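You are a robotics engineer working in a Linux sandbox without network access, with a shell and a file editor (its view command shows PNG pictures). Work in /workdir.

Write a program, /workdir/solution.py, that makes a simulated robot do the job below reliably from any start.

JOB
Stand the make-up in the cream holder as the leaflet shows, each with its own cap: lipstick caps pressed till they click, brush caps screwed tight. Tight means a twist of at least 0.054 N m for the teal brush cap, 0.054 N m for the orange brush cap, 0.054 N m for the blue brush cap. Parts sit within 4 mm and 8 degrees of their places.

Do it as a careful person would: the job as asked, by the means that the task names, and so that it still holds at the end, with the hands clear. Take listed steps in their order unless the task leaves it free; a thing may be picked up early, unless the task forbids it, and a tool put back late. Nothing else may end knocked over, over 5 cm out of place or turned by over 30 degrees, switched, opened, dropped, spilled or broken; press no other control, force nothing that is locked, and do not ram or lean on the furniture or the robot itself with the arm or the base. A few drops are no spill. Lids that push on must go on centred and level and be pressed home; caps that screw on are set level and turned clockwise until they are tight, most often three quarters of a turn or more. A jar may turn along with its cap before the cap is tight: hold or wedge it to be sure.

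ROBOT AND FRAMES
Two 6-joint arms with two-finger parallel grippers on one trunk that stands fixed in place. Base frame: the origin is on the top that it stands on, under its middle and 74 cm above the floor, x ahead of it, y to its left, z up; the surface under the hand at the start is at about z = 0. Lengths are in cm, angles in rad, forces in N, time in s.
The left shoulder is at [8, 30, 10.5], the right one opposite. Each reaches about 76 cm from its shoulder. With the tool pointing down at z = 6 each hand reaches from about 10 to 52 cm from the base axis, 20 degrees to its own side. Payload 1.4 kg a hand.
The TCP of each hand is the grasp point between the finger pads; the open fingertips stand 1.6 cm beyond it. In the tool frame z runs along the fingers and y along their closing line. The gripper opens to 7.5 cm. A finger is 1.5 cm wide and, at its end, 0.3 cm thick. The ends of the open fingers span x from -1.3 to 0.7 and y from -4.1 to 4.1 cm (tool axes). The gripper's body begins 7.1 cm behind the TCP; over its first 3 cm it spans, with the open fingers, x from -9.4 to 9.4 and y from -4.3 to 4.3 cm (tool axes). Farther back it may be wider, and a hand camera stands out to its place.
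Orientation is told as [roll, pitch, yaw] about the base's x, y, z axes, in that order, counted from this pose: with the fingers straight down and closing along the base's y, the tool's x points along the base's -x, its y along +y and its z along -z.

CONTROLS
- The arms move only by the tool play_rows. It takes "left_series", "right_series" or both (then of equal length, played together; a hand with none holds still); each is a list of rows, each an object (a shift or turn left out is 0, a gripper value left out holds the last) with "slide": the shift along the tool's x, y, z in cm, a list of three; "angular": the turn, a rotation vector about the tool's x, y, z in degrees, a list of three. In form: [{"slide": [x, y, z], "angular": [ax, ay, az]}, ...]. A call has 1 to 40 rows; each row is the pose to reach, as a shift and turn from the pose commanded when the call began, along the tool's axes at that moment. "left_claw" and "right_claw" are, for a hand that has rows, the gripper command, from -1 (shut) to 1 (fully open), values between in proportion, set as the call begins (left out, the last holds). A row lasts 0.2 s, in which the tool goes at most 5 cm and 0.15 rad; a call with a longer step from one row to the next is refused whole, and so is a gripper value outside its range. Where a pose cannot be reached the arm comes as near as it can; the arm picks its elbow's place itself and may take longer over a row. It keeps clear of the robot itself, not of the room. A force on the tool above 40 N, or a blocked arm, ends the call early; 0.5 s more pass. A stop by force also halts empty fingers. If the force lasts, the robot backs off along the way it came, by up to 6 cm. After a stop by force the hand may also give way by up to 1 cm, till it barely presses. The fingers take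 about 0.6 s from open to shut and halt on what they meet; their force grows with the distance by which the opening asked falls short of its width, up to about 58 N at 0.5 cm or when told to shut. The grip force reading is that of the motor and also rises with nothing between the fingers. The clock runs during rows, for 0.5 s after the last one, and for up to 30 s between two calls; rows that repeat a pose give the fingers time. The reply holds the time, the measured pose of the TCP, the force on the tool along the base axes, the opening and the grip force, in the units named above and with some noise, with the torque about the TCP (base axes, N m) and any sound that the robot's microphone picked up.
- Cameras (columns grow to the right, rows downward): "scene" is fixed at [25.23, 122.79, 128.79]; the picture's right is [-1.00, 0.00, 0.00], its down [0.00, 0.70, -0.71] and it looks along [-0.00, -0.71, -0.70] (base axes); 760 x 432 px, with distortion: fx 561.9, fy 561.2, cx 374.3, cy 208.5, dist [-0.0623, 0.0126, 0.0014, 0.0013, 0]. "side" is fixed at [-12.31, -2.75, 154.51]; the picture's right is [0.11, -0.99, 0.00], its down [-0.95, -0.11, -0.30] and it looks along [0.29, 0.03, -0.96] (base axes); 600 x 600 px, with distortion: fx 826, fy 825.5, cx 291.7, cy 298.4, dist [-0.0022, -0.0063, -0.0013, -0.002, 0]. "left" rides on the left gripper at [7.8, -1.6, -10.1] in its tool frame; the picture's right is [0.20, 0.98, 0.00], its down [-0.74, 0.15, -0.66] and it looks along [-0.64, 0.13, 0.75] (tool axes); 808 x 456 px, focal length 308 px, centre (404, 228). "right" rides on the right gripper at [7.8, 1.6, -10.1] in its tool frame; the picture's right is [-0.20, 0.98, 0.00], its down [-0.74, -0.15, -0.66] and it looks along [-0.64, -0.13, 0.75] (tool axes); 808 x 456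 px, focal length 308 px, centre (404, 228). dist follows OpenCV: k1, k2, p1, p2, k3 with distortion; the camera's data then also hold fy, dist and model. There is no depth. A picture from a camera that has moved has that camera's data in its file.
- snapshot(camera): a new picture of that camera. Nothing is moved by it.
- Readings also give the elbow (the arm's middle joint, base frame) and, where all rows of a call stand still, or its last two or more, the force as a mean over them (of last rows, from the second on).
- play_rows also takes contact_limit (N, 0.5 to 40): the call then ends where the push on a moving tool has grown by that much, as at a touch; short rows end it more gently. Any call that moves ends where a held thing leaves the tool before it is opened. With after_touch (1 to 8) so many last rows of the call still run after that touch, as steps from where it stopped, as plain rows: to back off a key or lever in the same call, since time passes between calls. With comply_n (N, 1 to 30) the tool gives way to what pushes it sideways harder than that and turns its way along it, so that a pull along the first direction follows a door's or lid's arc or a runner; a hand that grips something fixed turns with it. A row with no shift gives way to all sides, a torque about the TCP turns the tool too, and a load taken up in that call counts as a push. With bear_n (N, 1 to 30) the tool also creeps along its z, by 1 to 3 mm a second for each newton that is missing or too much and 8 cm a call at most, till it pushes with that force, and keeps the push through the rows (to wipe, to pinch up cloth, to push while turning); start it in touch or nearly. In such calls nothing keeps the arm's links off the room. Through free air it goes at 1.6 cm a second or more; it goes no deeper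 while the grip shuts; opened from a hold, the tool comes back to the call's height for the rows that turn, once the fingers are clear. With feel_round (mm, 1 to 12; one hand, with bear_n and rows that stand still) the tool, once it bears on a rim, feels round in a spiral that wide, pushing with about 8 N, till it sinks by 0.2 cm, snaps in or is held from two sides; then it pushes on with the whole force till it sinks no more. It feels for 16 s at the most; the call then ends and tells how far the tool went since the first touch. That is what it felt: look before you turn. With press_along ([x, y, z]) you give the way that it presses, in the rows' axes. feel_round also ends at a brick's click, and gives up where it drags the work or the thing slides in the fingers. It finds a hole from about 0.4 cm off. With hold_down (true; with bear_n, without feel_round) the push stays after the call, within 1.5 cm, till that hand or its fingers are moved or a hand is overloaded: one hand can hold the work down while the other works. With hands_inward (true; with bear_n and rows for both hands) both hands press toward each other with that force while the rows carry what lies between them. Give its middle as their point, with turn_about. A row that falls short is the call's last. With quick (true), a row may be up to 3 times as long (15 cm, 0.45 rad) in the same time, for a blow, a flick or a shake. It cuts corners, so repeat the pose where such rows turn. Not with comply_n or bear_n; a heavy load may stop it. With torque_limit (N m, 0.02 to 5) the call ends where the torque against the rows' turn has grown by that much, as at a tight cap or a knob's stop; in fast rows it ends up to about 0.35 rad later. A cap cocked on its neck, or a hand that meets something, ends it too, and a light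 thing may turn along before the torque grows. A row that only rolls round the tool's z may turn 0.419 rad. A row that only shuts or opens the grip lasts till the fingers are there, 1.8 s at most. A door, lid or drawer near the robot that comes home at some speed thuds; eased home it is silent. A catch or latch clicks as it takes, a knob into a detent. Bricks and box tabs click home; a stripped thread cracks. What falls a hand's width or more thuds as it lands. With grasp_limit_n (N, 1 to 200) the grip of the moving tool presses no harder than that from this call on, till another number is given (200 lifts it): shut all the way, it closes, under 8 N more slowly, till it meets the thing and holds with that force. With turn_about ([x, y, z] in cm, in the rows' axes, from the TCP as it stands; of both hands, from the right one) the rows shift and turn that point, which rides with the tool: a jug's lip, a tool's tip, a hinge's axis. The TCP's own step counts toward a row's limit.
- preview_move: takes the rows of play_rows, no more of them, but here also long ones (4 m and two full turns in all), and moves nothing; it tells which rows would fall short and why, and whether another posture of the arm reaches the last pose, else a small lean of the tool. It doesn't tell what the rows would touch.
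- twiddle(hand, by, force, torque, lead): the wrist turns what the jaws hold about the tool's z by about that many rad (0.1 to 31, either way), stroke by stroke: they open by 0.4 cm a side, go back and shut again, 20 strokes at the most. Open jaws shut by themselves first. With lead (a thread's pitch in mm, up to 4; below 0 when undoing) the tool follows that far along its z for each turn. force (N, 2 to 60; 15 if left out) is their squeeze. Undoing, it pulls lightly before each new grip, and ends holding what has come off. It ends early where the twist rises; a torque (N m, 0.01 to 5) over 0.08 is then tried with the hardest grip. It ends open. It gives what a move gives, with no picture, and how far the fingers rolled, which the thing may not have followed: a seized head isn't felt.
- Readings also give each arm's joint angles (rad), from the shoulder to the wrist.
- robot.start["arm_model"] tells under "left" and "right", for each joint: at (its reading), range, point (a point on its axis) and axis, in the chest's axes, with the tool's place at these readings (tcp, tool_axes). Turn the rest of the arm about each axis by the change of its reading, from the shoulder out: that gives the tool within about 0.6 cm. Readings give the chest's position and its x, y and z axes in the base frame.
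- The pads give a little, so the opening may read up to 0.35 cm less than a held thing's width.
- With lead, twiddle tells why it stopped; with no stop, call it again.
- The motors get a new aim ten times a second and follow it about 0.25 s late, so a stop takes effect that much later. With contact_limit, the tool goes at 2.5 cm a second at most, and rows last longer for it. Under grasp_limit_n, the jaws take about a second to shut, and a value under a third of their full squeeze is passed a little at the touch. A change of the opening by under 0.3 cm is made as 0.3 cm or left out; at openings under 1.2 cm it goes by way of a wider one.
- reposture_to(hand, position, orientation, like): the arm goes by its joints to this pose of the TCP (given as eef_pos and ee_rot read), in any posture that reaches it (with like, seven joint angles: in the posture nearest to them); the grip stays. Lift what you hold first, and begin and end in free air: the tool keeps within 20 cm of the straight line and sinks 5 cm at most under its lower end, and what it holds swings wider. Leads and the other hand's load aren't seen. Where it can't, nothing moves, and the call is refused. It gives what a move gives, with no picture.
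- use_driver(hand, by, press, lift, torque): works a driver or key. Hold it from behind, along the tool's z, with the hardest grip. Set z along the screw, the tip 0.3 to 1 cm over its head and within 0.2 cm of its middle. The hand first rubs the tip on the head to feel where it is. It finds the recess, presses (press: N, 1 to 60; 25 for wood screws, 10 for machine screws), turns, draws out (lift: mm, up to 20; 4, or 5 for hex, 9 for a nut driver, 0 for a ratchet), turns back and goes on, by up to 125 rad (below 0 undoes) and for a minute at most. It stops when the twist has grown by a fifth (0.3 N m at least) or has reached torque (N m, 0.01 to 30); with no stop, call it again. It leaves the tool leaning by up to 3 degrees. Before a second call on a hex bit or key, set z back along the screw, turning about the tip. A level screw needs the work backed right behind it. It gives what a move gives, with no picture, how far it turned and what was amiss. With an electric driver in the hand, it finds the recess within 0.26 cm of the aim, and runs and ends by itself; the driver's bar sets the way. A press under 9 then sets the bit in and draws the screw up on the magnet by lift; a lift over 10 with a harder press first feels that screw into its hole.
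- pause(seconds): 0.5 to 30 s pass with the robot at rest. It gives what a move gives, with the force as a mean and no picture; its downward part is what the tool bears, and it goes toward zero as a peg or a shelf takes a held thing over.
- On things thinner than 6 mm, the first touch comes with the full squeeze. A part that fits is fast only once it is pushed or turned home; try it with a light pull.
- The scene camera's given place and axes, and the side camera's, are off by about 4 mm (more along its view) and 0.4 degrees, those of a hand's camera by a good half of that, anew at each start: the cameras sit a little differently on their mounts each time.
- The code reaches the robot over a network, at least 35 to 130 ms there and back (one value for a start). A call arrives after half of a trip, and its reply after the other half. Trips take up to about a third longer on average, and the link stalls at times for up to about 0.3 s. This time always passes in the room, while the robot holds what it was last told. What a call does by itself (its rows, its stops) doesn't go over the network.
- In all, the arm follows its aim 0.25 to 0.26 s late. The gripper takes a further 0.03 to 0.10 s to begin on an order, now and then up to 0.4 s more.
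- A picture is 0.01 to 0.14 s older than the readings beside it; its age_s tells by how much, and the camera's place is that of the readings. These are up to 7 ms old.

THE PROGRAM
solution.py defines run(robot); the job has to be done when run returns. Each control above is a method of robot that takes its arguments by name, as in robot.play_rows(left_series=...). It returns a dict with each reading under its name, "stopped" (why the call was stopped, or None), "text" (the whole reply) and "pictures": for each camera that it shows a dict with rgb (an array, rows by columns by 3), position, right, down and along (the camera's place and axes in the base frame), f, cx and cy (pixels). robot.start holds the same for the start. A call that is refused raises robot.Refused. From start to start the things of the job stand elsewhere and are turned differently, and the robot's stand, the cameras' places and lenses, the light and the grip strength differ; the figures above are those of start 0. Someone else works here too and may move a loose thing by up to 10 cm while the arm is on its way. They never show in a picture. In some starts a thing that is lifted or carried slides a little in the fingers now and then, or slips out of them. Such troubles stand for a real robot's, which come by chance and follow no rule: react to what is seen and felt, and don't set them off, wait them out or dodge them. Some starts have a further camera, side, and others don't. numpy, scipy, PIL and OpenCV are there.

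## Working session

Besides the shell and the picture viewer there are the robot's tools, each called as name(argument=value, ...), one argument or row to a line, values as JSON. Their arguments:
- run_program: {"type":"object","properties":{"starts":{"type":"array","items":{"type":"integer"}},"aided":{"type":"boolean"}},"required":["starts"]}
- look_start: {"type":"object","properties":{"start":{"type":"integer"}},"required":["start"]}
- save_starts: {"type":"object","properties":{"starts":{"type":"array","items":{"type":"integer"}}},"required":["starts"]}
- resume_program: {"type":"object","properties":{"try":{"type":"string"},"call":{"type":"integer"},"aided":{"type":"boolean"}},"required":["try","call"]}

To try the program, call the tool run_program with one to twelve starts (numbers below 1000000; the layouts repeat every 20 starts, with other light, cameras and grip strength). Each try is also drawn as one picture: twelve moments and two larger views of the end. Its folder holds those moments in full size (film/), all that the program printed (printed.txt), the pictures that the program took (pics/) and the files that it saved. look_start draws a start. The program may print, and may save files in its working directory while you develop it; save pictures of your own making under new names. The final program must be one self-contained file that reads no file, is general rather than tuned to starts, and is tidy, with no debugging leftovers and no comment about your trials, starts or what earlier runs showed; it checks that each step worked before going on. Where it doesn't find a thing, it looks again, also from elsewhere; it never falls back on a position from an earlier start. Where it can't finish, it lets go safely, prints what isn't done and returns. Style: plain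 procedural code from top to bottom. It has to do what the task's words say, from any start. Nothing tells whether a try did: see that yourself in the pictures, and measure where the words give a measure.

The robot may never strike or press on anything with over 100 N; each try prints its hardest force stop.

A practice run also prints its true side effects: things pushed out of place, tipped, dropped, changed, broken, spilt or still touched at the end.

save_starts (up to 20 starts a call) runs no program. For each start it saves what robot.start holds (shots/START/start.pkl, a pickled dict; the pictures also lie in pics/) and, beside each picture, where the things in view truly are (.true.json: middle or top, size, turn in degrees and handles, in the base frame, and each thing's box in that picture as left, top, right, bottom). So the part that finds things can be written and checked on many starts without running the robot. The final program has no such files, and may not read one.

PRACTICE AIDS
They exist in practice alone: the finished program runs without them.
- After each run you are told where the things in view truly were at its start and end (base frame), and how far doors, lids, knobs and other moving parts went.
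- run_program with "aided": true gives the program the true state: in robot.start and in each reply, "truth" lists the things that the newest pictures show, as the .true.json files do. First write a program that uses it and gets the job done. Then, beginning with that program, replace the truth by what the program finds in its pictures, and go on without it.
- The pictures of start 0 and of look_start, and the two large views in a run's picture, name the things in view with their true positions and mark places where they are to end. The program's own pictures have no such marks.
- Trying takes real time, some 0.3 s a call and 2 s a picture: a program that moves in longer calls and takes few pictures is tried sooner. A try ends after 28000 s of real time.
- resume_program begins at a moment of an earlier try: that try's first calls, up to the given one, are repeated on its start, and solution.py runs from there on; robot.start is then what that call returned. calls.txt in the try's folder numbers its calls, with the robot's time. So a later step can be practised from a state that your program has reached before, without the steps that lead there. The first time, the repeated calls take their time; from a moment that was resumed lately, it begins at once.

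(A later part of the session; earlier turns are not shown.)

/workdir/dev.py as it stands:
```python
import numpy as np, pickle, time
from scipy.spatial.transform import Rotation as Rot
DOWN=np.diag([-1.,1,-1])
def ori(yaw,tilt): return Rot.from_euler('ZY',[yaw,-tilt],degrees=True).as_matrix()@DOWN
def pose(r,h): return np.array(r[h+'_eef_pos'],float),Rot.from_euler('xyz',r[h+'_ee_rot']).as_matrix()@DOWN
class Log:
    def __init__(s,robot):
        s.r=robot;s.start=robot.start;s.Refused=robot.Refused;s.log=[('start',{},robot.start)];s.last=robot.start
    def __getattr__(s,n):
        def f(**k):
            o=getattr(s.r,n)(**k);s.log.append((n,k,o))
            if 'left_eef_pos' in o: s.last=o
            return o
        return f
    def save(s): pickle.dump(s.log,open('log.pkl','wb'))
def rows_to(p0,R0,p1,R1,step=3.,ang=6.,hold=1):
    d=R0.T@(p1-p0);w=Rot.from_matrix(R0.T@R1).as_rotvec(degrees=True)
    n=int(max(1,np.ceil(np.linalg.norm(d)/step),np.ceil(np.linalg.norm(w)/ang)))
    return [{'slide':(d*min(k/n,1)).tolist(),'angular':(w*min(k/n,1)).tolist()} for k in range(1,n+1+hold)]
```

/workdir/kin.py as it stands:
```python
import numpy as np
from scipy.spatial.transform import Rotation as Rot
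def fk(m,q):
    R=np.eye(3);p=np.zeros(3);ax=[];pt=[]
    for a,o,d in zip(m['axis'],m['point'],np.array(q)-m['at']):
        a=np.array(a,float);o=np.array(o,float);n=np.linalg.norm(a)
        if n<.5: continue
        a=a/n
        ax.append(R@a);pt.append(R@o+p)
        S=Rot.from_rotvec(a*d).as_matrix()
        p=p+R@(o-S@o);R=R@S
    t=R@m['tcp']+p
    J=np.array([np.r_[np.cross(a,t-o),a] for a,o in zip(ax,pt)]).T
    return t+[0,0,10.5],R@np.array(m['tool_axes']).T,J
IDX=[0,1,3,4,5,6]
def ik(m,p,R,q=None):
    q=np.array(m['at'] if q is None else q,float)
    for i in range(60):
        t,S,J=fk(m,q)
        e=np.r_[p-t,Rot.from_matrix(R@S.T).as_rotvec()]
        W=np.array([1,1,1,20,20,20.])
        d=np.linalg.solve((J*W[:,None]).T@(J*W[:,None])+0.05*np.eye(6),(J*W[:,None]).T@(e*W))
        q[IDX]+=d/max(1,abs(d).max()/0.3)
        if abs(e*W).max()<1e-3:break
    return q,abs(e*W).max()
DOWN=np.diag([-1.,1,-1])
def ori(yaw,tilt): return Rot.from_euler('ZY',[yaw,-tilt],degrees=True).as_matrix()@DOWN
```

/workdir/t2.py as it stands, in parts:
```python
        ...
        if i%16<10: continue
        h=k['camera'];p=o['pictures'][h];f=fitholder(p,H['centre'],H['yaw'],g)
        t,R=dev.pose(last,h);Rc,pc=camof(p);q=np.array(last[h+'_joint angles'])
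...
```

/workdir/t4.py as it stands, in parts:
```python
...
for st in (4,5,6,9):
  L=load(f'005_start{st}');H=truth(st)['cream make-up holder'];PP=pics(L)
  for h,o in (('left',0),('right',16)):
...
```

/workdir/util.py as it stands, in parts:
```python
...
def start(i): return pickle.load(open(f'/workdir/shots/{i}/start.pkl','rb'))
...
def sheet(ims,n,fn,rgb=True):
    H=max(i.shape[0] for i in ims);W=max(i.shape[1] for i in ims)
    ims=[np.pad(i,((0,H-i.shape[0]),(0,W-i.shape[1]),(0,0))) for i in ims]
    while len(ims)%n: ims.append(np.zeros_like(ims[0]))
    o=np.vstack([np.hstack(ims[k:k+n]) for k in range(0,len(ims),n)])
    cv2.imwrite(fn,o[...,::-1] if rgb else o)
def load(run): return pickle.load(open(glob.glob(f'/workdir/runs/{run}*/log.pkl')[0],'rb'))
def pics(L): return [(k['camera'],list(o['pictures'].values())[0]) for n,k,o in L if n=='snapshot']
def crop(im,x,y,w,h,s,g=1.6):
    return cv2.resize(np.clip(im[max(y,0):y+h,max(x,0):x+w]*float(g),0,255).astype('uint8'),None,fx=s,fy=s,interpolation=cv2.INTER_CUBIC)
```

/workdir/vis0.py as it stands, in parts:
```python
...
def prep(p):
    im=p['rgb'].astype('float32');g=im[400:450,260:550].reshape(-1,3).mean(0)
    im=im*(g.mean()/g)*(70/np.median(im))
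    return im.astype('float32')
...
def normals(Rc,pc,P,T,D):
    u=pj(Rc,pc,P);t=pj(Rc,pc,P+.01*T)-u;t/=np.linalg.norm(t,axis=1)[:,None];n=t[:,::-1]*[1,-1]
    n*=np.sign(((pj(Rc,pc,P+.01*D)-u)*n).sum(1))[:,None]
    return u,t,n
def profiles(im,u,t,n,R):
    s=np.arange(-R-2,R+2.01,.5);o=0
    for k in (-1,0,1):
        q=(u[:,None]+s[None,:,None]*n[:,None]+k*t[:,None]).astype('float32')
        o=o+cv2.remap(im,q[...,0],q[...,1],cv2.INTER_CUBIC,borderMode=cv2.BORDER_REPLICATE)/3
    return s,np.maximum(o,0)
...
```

View /workdir/v/a.png

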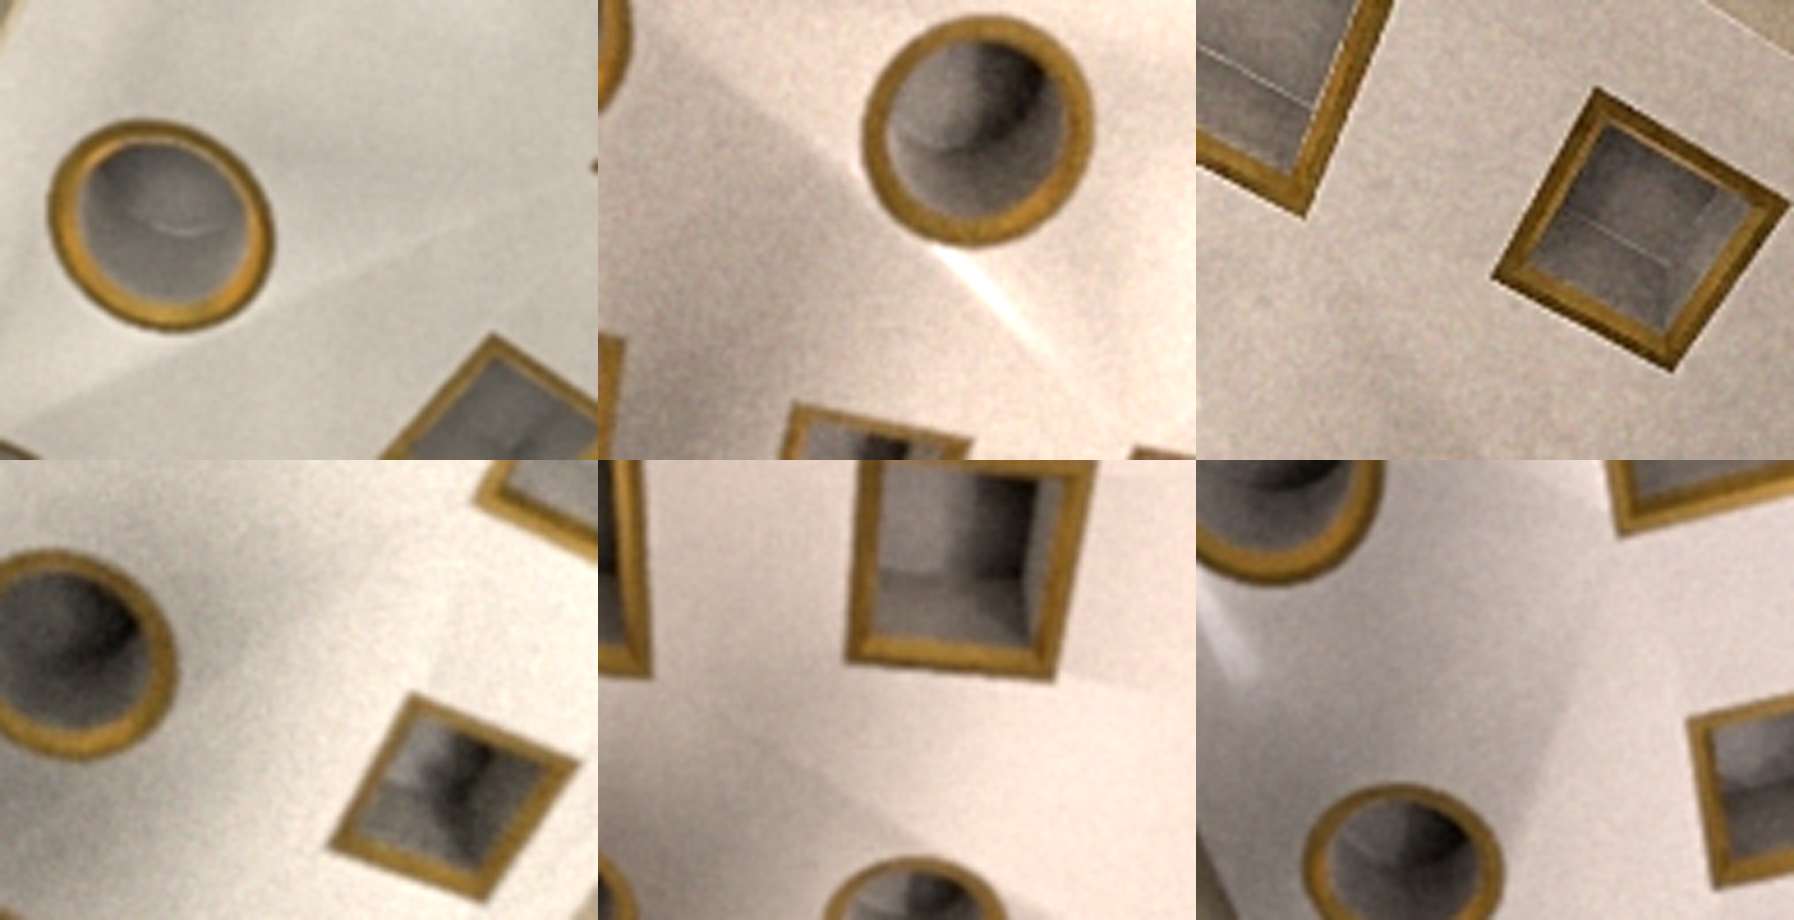

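```bash
cd /workdir; cat > t5.py <<'E'
from vis0 import *
import dev,vis0
MP={'left':np.array([7.701,-1.696,-10.029]),'right':np.array([7.79,1.71,-9.998])}
MR={'left':Rot.from_rotvec([-34.342,-27.957,74.689],degrees=True).as_matrix(),'right':Rot.from_rotvec([-29.502,-36.241,96.818],degrees=True).as_matrix()}
def ray(h,u): return MR[h]@np.array([(u[0]-403.5)/308.3,(u[1]-227.5)/308.3,1])
def onY(h,u,y): d=ray(h,u);return MP[h]+d*(y-MP[h][1])/d[1]
if __name__=='__main__':
    c=lambda x,y:(x/1.6+120,y/1.6+150)
    for nm,u in (('tip',(587,70)),('far1',(570,100)),('far2',(557,200)),('far3',(553,320)),('near',(680,290))):print(nm,onY('left',c(*u),3.75).round(2))
    for nm,u in (('tip',(1242,75)),('far1',(1261,105)),('far2',(1272,220)),('far3',(1277,340)),('near',(1141,308))):print(nm,onY('right',c(u[0]-928,u[1]),-3.75).round(2))
    def tri(h,u1,u2,dy):
        a=ray(h,u1);b=ray(h,u2);t=np.linalg.lstsq(np.c_[a,-b],[0,dy,0],rcond=None)[0];return (MP[h]+a*t[0]).round(2)
    # outer corners: two openings of start 4
    k=lambda x,y:(x/2+250,y/2+130)
    print(tri('left',k(425,203),k(1583-1240,192),1.5),tri('left',k(570,405),k(1700-1240,385),1.5))
    print(tri('left',k(187,172),k(1518-1240,182),-1.5),tri('left',k(650-620,385),k(1365-1240,385),-.95))
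E
python3 t5.py
```

```text
tip [0.46 3.75 1.77]
far1 [-0.83  3.75  1.97]
far2 [-3.04  3.75 -0.21]
far3 [-4.76  3.75 -3.16]
near [ 0.85  3.75 -5.45]
tip [ 0.71 -3.75  1.33]
far1 [-0.62 -3.75  1.61]
far2 [-2.85 -3.75 -1.01]
far3 [-4.57 -3.75 -3.75]
near [ 1.09 -3.75 -5.83]
[ 0.96  1.85 -1.83] [ 1.32  3.07 -5.84]
[ 1.11 -2.33 -2.19] [ 1.61 -3.34 -6.53]
```

```bash
cd /workdir; cat > t6.py <<'E'
from t5 import *
from scipy.sparse import lil_matrix
data=[]
for i in sorted(map(int,os.listdir('shots'))):
    s=start(i)
    for h in ('left','right'): data.append(((i,h),prep(s['pictures'][h]),7.5))
for st in (4,5,6,9):
    PP=pics(load(f'005_start{st}'))
    for h,o in (('left',0),('right',16)):
        for k,w in enumerate((7.5,5,3,1.9,0)): data.append(((st,h),prep(PP[o+k][1]),w))
keys=sorted({d[0] for d in data})
# 0 tip inner,1 tip outer,2 C,3 D,4 far tip,5 far mid,6 far base
V=np.array([[.3,0,1.6],[.3,.2,1.6],[.8,.5,-1.6],[1.5,1.8,-5.5],[-.3,0,1.6],[-1.2,0,-1.5],[-2.2,0,-5]])
SEG=[(0,1,3,[0,0,-1]),(1,2,12,[0,-1,0]),(2,3,14,[0,-1,0]),(4,5,12,[0,1,0]),(5,6,12,[0,1,0])]
def samples(V,w,h):
    P=[];T=[];D=[];use=[]
    for sg in (1,-1):
        for a,b,n,d in SEG:
            s=np.linspace(.15,.85,n)[:,None];P.append((V[a]+s*(V[b]-V[a])+[0,w/2,0])*[1,sg,1]);T.append(np.tile((V[b]-V[a])*[1,sg,1],(n,1)));D.append(np.tile(np.array(d)*[1,sg,1.],(n,1)))
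            ok=True
            if a>=4: ok=w>1 and (w/2-sg*MP[h][1])>1.2
            use+=[ok]*n
    return np.vstack(P),np.vstack(T),np.vstack(D),np.array(use)
def cam(h,m): return rv(m[:3])@MR[h],MP[h]+m[3:]
def dark(im,u,t,n,R):
    s,o=profiles(im,u,t,n,R);l=o.mean(2);g=(l[:,:-4]-l[:,4:])*(l[:,4:]<45);s=s[2:-2]
    k=g[:,1:-1].argmax(1)+1;i=np.arange(len(u));w=np.maximum(g-.5*g[i,k][:,None],0)*(abs(s[None]-s[k][:,None])<2.1)
    return (w*s).sum(1)/(w.sum(1)+1e-9),g[i,k]>12
M=np.zeros((len(keys),6))
for R in (22,18,12,8,5,3,2,2):
    obs=[]
    for key,im,w in data:
        P,T,D,use=samples(V,w,key[1]);u,t,n=normals(*cam(key[1],M[keys.index(key)]),P,T,D);s,ok=dark(im,u,t,n,R);obs.append((keys.index(key),key[1],w,u+s[:,None]*n,n,ok&use))
    def one(o,V,m):
        k,h,w,e,n,ok=o;return ((pj(*cam(h,m),samples(V,w,h)[0])-e)*n).sum(1)[ok]
    V0=V.copy()
    for it in range(3):
        N=21+M.size;H=np.zeros((N,N));b=np.zeros(N);rs=[]
        for o in obs:
            k=o[0];x=np.r_[V.ravel(),M[k]];f=lambda x:one(o,x[:21].reshape(7,3),x[21:]);r=f(x);J=np.array([(f(x+1e-5*e)-r)/1e-5 for e in np.eye(27)]).T
            W=1/(1+(r/(R/5))**2)/4;ix=np.r_[np.arange(21),21+6*k+np.arange(6)];H[np.ix_(ix,ix)]+=J.T@(J*W[:,None]);b[ix]+=J.T@(W*r);rs.append(r)
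        pw=np.r_[np.full(21,1/.3**2),np.tile([1/.004**2]*3+[1/.22**2]*3,len(keys))];pw[[1,13]]=1e5
        H+=np.diag(pw);b+=pw*np.r_[(V-V0).ravel(),M.ravel()];d=-np.linalg.solve(H,b);V=V+d[:21].reshape(7,3);M=M+d[21:].reshape(-1,6)
    print(R,np.median(abs(np.concatenate(rs))).round(2))
print(V.round(3).tolist());print(M.mean(0).round(3),M.std(0).round(3))
for h in MP: print(h,np.mean([m for k,m in zip(keys,M) if k[1]==h],0).round(3))
ims=[]
for j in (0,1,82,88):
    key,im,w=data[j];o=crop(im,120,140,580,300,1.6,2).copy();P,T,D,use=samples(V,w,key[1])
    for u in pj(*cam(key[1],M[keys.index(key)]),P[use]):cv2.circle(o,tuple(((u+.5-[120,140])*1.6-.5).round().astype(int)),1,(255,0,0),-1)
    ims.append(o)
sheet(ims,2,'v/a.png')
E
time python3 t6.py
```

```text
22 0.28
18 0.21
12 0.22
8 0.19
5 0.14
3 0.11
2 0.1
2 0.1
[[0.564, -0.0, 1.436], [0.51, 0.27, 1.59], [0.525, 0.744, -1.128], [0.521, 2.86, -6.184], [-0.246, -0.004, 1.849], [-1.802, 0.005, 0.234], [-5.39, 0.238, -3.798]]
[ 0.    -0.     0.     0.    -0.021 -0.   ] [0.001 0.001 0.001 0.181 0.161 0.184]
left [-0.     0.    -0.     0.036  0.082  0.019]
right [ 0.001 -0.     0.    -0.036 -0.124 -0.019]
real	0m19.995s
user	0m19.330s
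sys	0m0.777s
```

View /workdir/v/a.png

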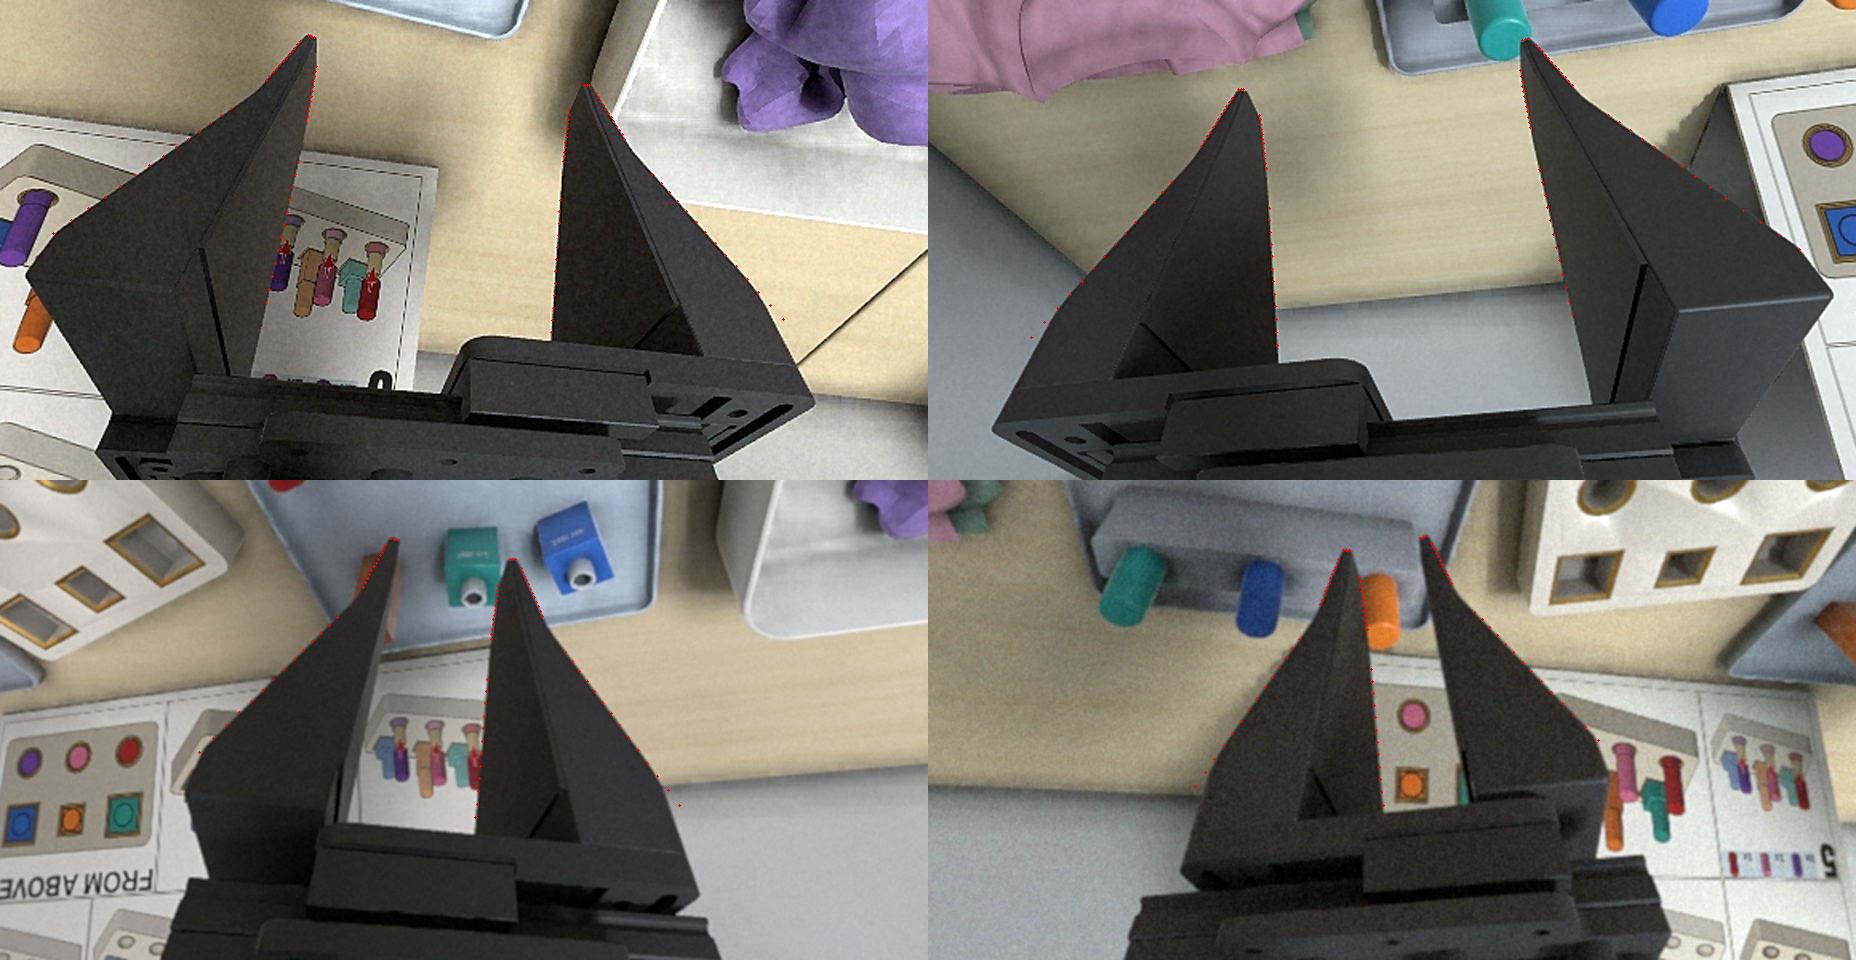

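```bash
cd /workdir; cat > t7.py <<'E'
from util import *;from kin import *;import dev
np.set_printoptions(linewidth=200,suppress=True)
for st in (4,5,6,9):
  L=load(f'005_start{st}');S=L[0][2]
  for h in ('left','right'):
    m=S['arm_model'][h];p,R=dev.pose(S,h);prev=ik(m,p,R)[0];rec=[]
    for n,k,o in L:
        if n=='play_rows' and h+'_series' in k:
            r=k[h+'_series'][-1];p=p+R@r['slide'];R=R@Rot.from_rotvec(r['angular'],degrees=True).as_matrix()
            qc=ik(m,p,R)[0];q=ik(m,*dev.pose(o,h))[0]
            rec.append(np.r_[(qc-q)[IDX],(q-prev)[IDX],qc[4]]);prev=q
    A=np.degrees(np.array(rec));A=A[A[:,12]<86]
    s=''
    for j in range(6):
        o=[]
        for lo,hi in ((.06,.6),(-.6,-.06),(1,99),(-99,-1)):
            k=(A[:,6+j]>lo)&(A[:,6+j]<hi);o.append('%5.2f±%.2f'%(A[k,j].mean(),A[k,j].std()) if k.sum()>1 else '    -     ')
        if st in (4,9): print(st,h,j,*o)
    if st==4 and h=='right': print(A[-37:-13,:12].round(2))
E
python3 t7.py
```

```text
4 left 0  0.00±0.07 -0.13±0.15  0.08±0.10 -0.09±0.20
4 left 1  1.57±0.53  1.01±0.46  0.57±0.53 -0.00±0.55
4 left 2 -2.57±0.68 -2.95±0.78 -0.67±1.13 -0.88±1.12
4 left 3  2.48±0.74  2.15±0.76  1.14±1.26  0.54±0.97
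4 left 4 -0.05±0.23  0.08±0.29  0.12±0.21 -0.28±0.16
4 left 5  0.10±0.19  0.05±0.20  0.17±0.09 -0.13±0.19
4 right 0  0.17±0.14 -0.05±0.13  0.11±0.08 -0.12±0.08
4 right 1  0.06±0.31 -0.24±0.12  0.30±0.21 -0.21±0.25
4 right 2  0.11±0.19 -0.31±0.22  0.08±0.32 -0.26±0.21
4 right 3  0.22±0.11 -0.02±0.23  0.33±0.14 -0.06±0.23
4 right 4  0.01±0.13 -0.11±0.16  0.13±0.13 -0.24±0.09
4 right 5  0.24±0.20 -0.08±0.15  0.17±0.18 -0.17±0.19
[[-0.17 -0.25 -0.28  0.14 -0.15 -0.14 -0.    0.03 -0.04  0.01 -0.   -0.  ]
 [-0.17 -0.04 -0.33  0.26 -0.17 -0.19 -0.11 -0.05 -0.16 -0.07 -0.01 -0.05]
 [-0.14  0.03 -0.33  0.32 -0.22 -0.16 -0.14  0.09 -0.21 -0.    0.02 -0.14]
 [-0.18  0.22 -0.35  0.31 -0.23 -0.21 -0.07 -0.03 -0.19  0.05 -0.02 -0.07]
 [-0.2   0.32 -0.44  0.42 -0.29 -0.22 -0.1   0.06 -0.12 -0.06  0.03 -0.09]
 [-0.08  0.38 -0.35  0.39 -0.27 -0.16 -0.23  0.1  -0.3   0.09 -0.05 -0.17]
 [-0.01  0.22 -0.14  0.34 -0.22  0.02  0.04  0.   -0.    0.   -0.02 -0.07]
 [ 0.08  0.01  0.03  0.26 -0.2   0.1   0.02  0.04  0.05  0.02  0.01  0.02]
 [ 0.05 -0.08  0.19  0.08 -0.14  0.13  0.14 -0.06  0.05  0.13 -0.03  0.08]
 [ 0.14 -0.26  0.08  0.14 -0.1   0.27  0.03  0.02  0.32 -0.11 -0.01 -0.03]
 [ 0.27 -0.36  0.17  0.14 -0.07  0.4  -0.02 -0.07  0.11 -0.04 -0.01 -0.02]
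 [ 0.26 -0.26  0.01  0.15 -0.07  0.39  0.12 -0.25  0.37 -0.06  0.03  0.12]
 [ 0.22 -0.1  -0.17  0.17 -0.02  0.35  0.15  0.01 -0.03  0.03 -0.02  0.14]
 [ 0.3   0.03 -0.32  0.19 -0.    0.43  0.02  0.03 -0.07  0.03  0.01  0.02]
 [ 0.29  0.21 -0.51  0.2  -0.    0.41  0.12 -0.01 -0.03  0.04  0.03  0.12]
 [ 0.25  0.31 -0.61  0.25 -0.01  0.38  0.14  0.06 -0.13  0.    0.04  0.14]
 [ 0.25  0.52 -0.57  0.35  0.09  0.32  0.11 -0.04 -0.26 -0.04 -0.07  0.16]
 [ 0.32  0.51 -0.63  0.42  0.1   0.4   0.03  0.18 -0.17 -0.01  0.01  0.03]
 [ 0.22  0.34 -0.41  0.36  0.08  0.29  0.    0.    0.    0.    0.    0.  ]
 [ 0.22  0.18 -0.24  0.36  0.06  0.24 -0.11 -0.01  0.05 -0.05 -0.01 -0.05]
 [ 0.08  0.03  0.01  0.26  0.03  0.11  0.03 -0.01 -0.03  0.04  0.01  0.03]
 [ 0.08 -0.2   0.29  0.09 -0.   -0.01 -0.1   0.06 -0.06  0.12  0.    0.02]
 [ 0.05 -0.3   0.23  0.08 -0.01 -0.03 -0.08 -0.07  0.28 -0.04 -0.02 -0.08]
 [-0.03 -0.33  0.19  0.04 -0.15 -0.12 -0.02 -0.14  0.26 -0.01  0.11 -0.02]]
9 left 0  0.16±0.14  0.04±0.21  0.13±0.17 -0.16±0.16
9 left 1  0.22±0.11 -0.10±0.40  0.21±0.27 -0.28±0.13
9 left 2  0.11±0.34 -0.20±0.17  0.12±0.23 -0.13±0.37
9 left 3  0.10±0.08 -0.24±0.14  0.01±0.19 -0.00±0.19
9 left 4  0.12±0.20  0.18±0.18  0.27±0.17 -0.20±0.09
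9 left 5  0.25±0.17  0.04±0.10  0.08±0.22 -0.19±0.31
9 right 0  0.09±0.12 -0.08±0.07  0.11±0.12 -0.15±0.12
9 right 1  0.00±0.17 -0.18±0.23  0.35±0.20 -0.23±0.15
9 right 2  0.09±0.29 -0.18±0.13  0.20±0.23 -0.38±0.29
9 right 3  0.03±0.14 -0.23±0.23  0.16±0.16 -0.12±0.22
9 right 4 -0.01±0.32 -0.08±0.20  0.27±0.15 -0.31±0.10
9 right 5  0.13±0.19 -0.21±0.06  0.25±0.11 -0.34±0.13
```

```bash
cd /workdir; cat dev.py kin.py > solution.py; cat >> solution.py <<'E'
def run(robot):
    R=Log(robot);rng=np.random.default_rng(1);out=[]
    for h in ('left','right'):
        s=1 if h=='left' else -1;m=R.start['arm_model'][h]
        p=np.array([34,2*s,12.]);O=ori(-40*s,16)
        home=pose(R.start,h)
        R.play_rows(**{h+'_series':rows_to(*pose(R.last,h),p,O)})
        def step(T,mode,d=None):
            a,A=pose(R.last,h);J=fk(m,R.last[h+'_joint angles'])[2]
            e=np.r_[T-a,Rot.from_matrix(O@A.T).as_rotvec()] if d is None else np.r_[d,0,0,0]
            if mode=='plain': amp=[0,0]
            if mode=='d1': amp=[0,.5,-.45,.4,-.35,.3,-.25,.2,-.15,.1,-.05,0]
            if mode=='d2': amp=np.r_[0,np.linspace(.9,.1,17)*(-1.)**np.arange(17),0]
            if mode=='d3': amp=np.r_[0,np.repeat([.5,-.45,.4,-.35,.3,-.25,.2,-.15,.1,-.05],2),0]
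            v=J@np.radians([.7,1,-1,1,1,1]);rows=[]
            for k in amp:
                w=e+k*v;rows.append({'slide':(A.T@w[:3]).tolist(),'angular':np.degrees(A.T@w[3:]).tolist()})
            R.play_rows(**{h+'_series':rows});return pose(R.last,h)[0]
        for mode in ('plain','d1','d2','d3'):
            E=[]
            for k in range(6):
                T=p+rng.uniform(-.6,.6,3);e=[step(T,mode)-T for i in range(4)]
                e.append(step(T,mode,[0,0,-.6])-T+[0,0,.6]);E.append(e)
            E=np.array(E);out.append(f'{h} {mode} xy {np.sqrt((E[...,:2]**2).sum(2).mean(0)).round(3)} z {np.sqrt((E[...,2]**2).mean(0)).round(3)}')
        R.play_rows(**{h+'_series':rows_to(*pose(R.last,h),*home)})
    print('\n'.join(out));R.save()
E
```

```text
(no output)
```

run_program(
  starts=[4,6],
)

```text
start 4: the program ran to its end; ended at 811 s after 244 calls; force stops 0; side effects: none; picture: runs/006_start4/film.png
truly, at the start (base frame, cm): cream make-up holder middle [32.1, -2.5, 1.5], turned -73.0 degrees; red lipstick middle [29.1, 13.5, 3.6], turned -89.0 degrees; pink lipstick middle [28.8, 24.3, 3.6], turned -89.0 degrees; purple lipstick middle [28.9, 18.9, 3.6], turned -89.0 degrees; teal nail varnish middle [37.9, 19.1, 2.6], turned -99.0 degrees; orange lip gloss middle [38.1, 13.7, 3.7], turned -87.0 degrees; blue nail varnish middle [37.8, 24.5, 2.6], turned -75.0 degrees; red lipstick cap middle [27.9, -24.1, 2.5], turned 91.0 degrees; pink lipstick cap middle [28.0, -29.5, 2.5], turned 91.0 degrees; purple lipstick cap middle [27.9, -18.7, 2.5], turned 91.0 degrees; teal brush cap middle [37.0, -29.4, 5.7], turned 91.0 degrees; orange brush cap middle [36.9, -18.6, 4.6], turned 91.0 degrees; blue brush cap middle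 [36.9, -24.0, 5.7], turned 91.0 degrees; grey cap tray middle [32.4, -24.0, 2.5], turned -89.0 degrees; blue make-up tray middle [33.4, 19.0, 0.7], turned -89.0 degrees; white laundry basket middle [29.3, 44.2, 3.0], turned 0.0 degrees
truly, at the end (base frame, cm): cream make-up holder middle [32.1, -2.5, 1.5], turned -73.0 degrees; red lipstick middle [29.1, 13.5, 3.6], turned -89.0 degrees; pink lipstick middle [28.8, 24.3, 3.6], turned -89.0 degrees; purple lipstick middle [28.9, 18.9, 3.6], turned -89.0 degrees; teal nail varnish middle [37.9, 19.1, 2.6], turned -99.0 degrees; orange lip gloss middle [38.1, 13.7, 3.7], turned -87.0 degrees; blue nail varnish middle [37.8, 24.5, 2.6], turned -75.0 degrees; red lipstick cap middle [27.9, -24.1, 2.5], turned 91.0 degrees; pink lipstick cap middle [28.0, -29.5, 2.5], turned 91.0 degrees; purple lipstick cap middle [27.9, -18.7, 2.5], turned 91.0 degrees; teal brush cap middle [37.0, -29.4, 5.7], turned 91.0 degrees; orange brush cap middle [36.9, -18.6, 4.6], turned 91.0 degrees; blue brush cap middle [36.9, -24.0, 5.7], turned 91.0 degrees; grey cap tray middle [32.4, -24.0, 2.5], turned -89.0 degrees; blue make-up tray middle [33.4, 19.0, 0.7], turned -89.0 degrees; white laundry basket middle [29.3, 44.2, 3.0], turned 0.0 degrees
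left plain xy [0.159 0.098 0.07  0.043 0.081] z [0.192 0.07  0.157 0.101 0.218]
left d1 xy [0.055 0.049 0.039 0.056 0.055] z [0.041 0.079 0.037 0.062 0.05 ]
left d2 xy [0.073 0.048 0.062 0.085 0.07 ] z [0.042 0.058 0.047 0.071 0.049]
left d3 xy [0.06  0.055 0.058 0.054 0.039] z [0.086 0.114 0.074 0.075 0.024]
right plain xy [0.131 0.056 0.071 0.083 0.096] z [0.386 0.105 0.111 0.129 0.201]
right d1 xy [0.084 0.037 0.067 0.059 0.071] z [0.056 0.059 0.07  0.046 0.055]
right d2 xy [0.078 0.069 0.061 0.045 0.053] z [0.045 0.039 0.077 0.074 0.06 ]
right d3 xy [0.071 0.061 0.052 0.056 0.078] z [0.132 0.065 0.046 0.089 0.125]

start 6: the program ran to its end; ended at 825 s after 244 calls; force stops 0; side effects: none; picture: runs/006_start6/film.png
truly, at the start (base frame, cm): cream make-up holder middle [35.3, -1.8, 1.5], turned 117.0 degrees; red lipstick middle [27.3, 14.3, 3.6], turned -90.0 degrees; pink lipstick middle [27.3, 25.1, 3.6], turned -90.0 degrees; purple lipstick middle [27.3, 19.7, 3.6], turned -90.0 degrees; teal nail varnish middle [36.3, 19.7, 2.6], turned -100.0 degrees; orange lip gloss middle [36.3, 14.3, 3.7], turned -88.0 degrees; blue nail varnish middle [36.3, 25.1, 2.6], turned -76.0 degrees; red lipstick cap middle [27.3, -25.3, 2.5], turned 90.0 degrees; pink lipstick cap middle [27.3, -30.7, 2.5], turned 90.0 degrees; purple lipstick cap middle [27.3, -19.9, 2.5], turned 90.0 degrees; teal brush cap middle [36.3, -30.7, 5.7], turned 90.0 degrees; orange brush cap middle [36.3, -19.9, 4.6], turned 90.0 degrees; blue brush cap middle [36.3, -25.3, 5.7], turned 90.0 degrees; grey cap tray middle [31.8, -25.3, 2.5], turned -90.0 degrees; blue make-up tray middle [31.8, 19.7, 0.7], turned -90.0 degrees; white laundry basket middle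 [29.3, 44.2, 3.0], turned 0.0 degrees
truly, at the end (base frame, cm): cream make-up holder middle [35.3, -1.8, 1.5], turned 117.0 degrees; red lipstick middle [27.3, 14.3, 3.6], turned -90.0 degrees; pink lipstick middle [27.3, 25.1, 3.6], turned -90.0 degrees; purple lipstick middle [27.3, 19.7, 3.6], turned -90.0 degrees; teal nail varnish middle [36.3, 19.7, 2.6], turned -100.0 degrees; orange lip gloss middle [36.3, 14.3, 3.7], turned -88.0 degrees; blue nail varnish middle [36.3, 25.1, 2.6], turned -76.0 degrees; red lipstick cap middle [27.3, -25.3, 2.5], turned 90.0 degrees; pink lipstick cap middle [27.3, -30.7, 2.5], turned 90.0 degrees; purple lipstick cap middle [27.3, -19.9, 2.5], turned 90.0 degrees; teal brush cap middle [36.3, -30.7, 5.7], turned 90.0 degrees; orange brush cap middle [36.3, -19.9, 4.6], turned 90.0 degrees; blue brush cap middle [36.3, -25.3, 5.7], turned 90.0 degrees; grey cap tray middle [31.8, -25.3, 2.5], turned -90.0 degrees; blue make-up tray middle [31.8, 19.7, 0.7], turned -90.0 degrees; white laundry basket middle [29.3, 44.2, 3.0], turned 0.0 degrees
left plain xy [0.133 0.075 0.066 0.084 0.067] z [0.221 0.138 0.084 0.123 0.171]
left d1 xy [0.094 0.114 0.068 0.064 0.074] z [0.083 0.061 0.088 0.063 0.113]
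left d2 xy [0.07  0.056 0.062 0.071 0.068] z [0.062 0.09  0.067 0.077 0.088]
left d3 xy [0.08  0.09  0.084 0.073 0.085] z [0.105 0.089 0.092 0.047 0.082]
right plain xy [0.153 0.055 0.042 0.09  0.116] z [0.325 0.033 0.155 0.118 0.122]
right d1 xy [0.075 0.068 0.061 0.043 0.062] z [0.082 0.058 0.055 0.1   0.097]
right d2 xy [0.08  0.089 0.076 0.047 0.06 ] z [0.059 0.073 0.09  0.091 0.084]
right d3 xy [0.08  0.071 0.048 0.043 0.079] z [0.046 0.063 0.049 0.062 0.038]
```

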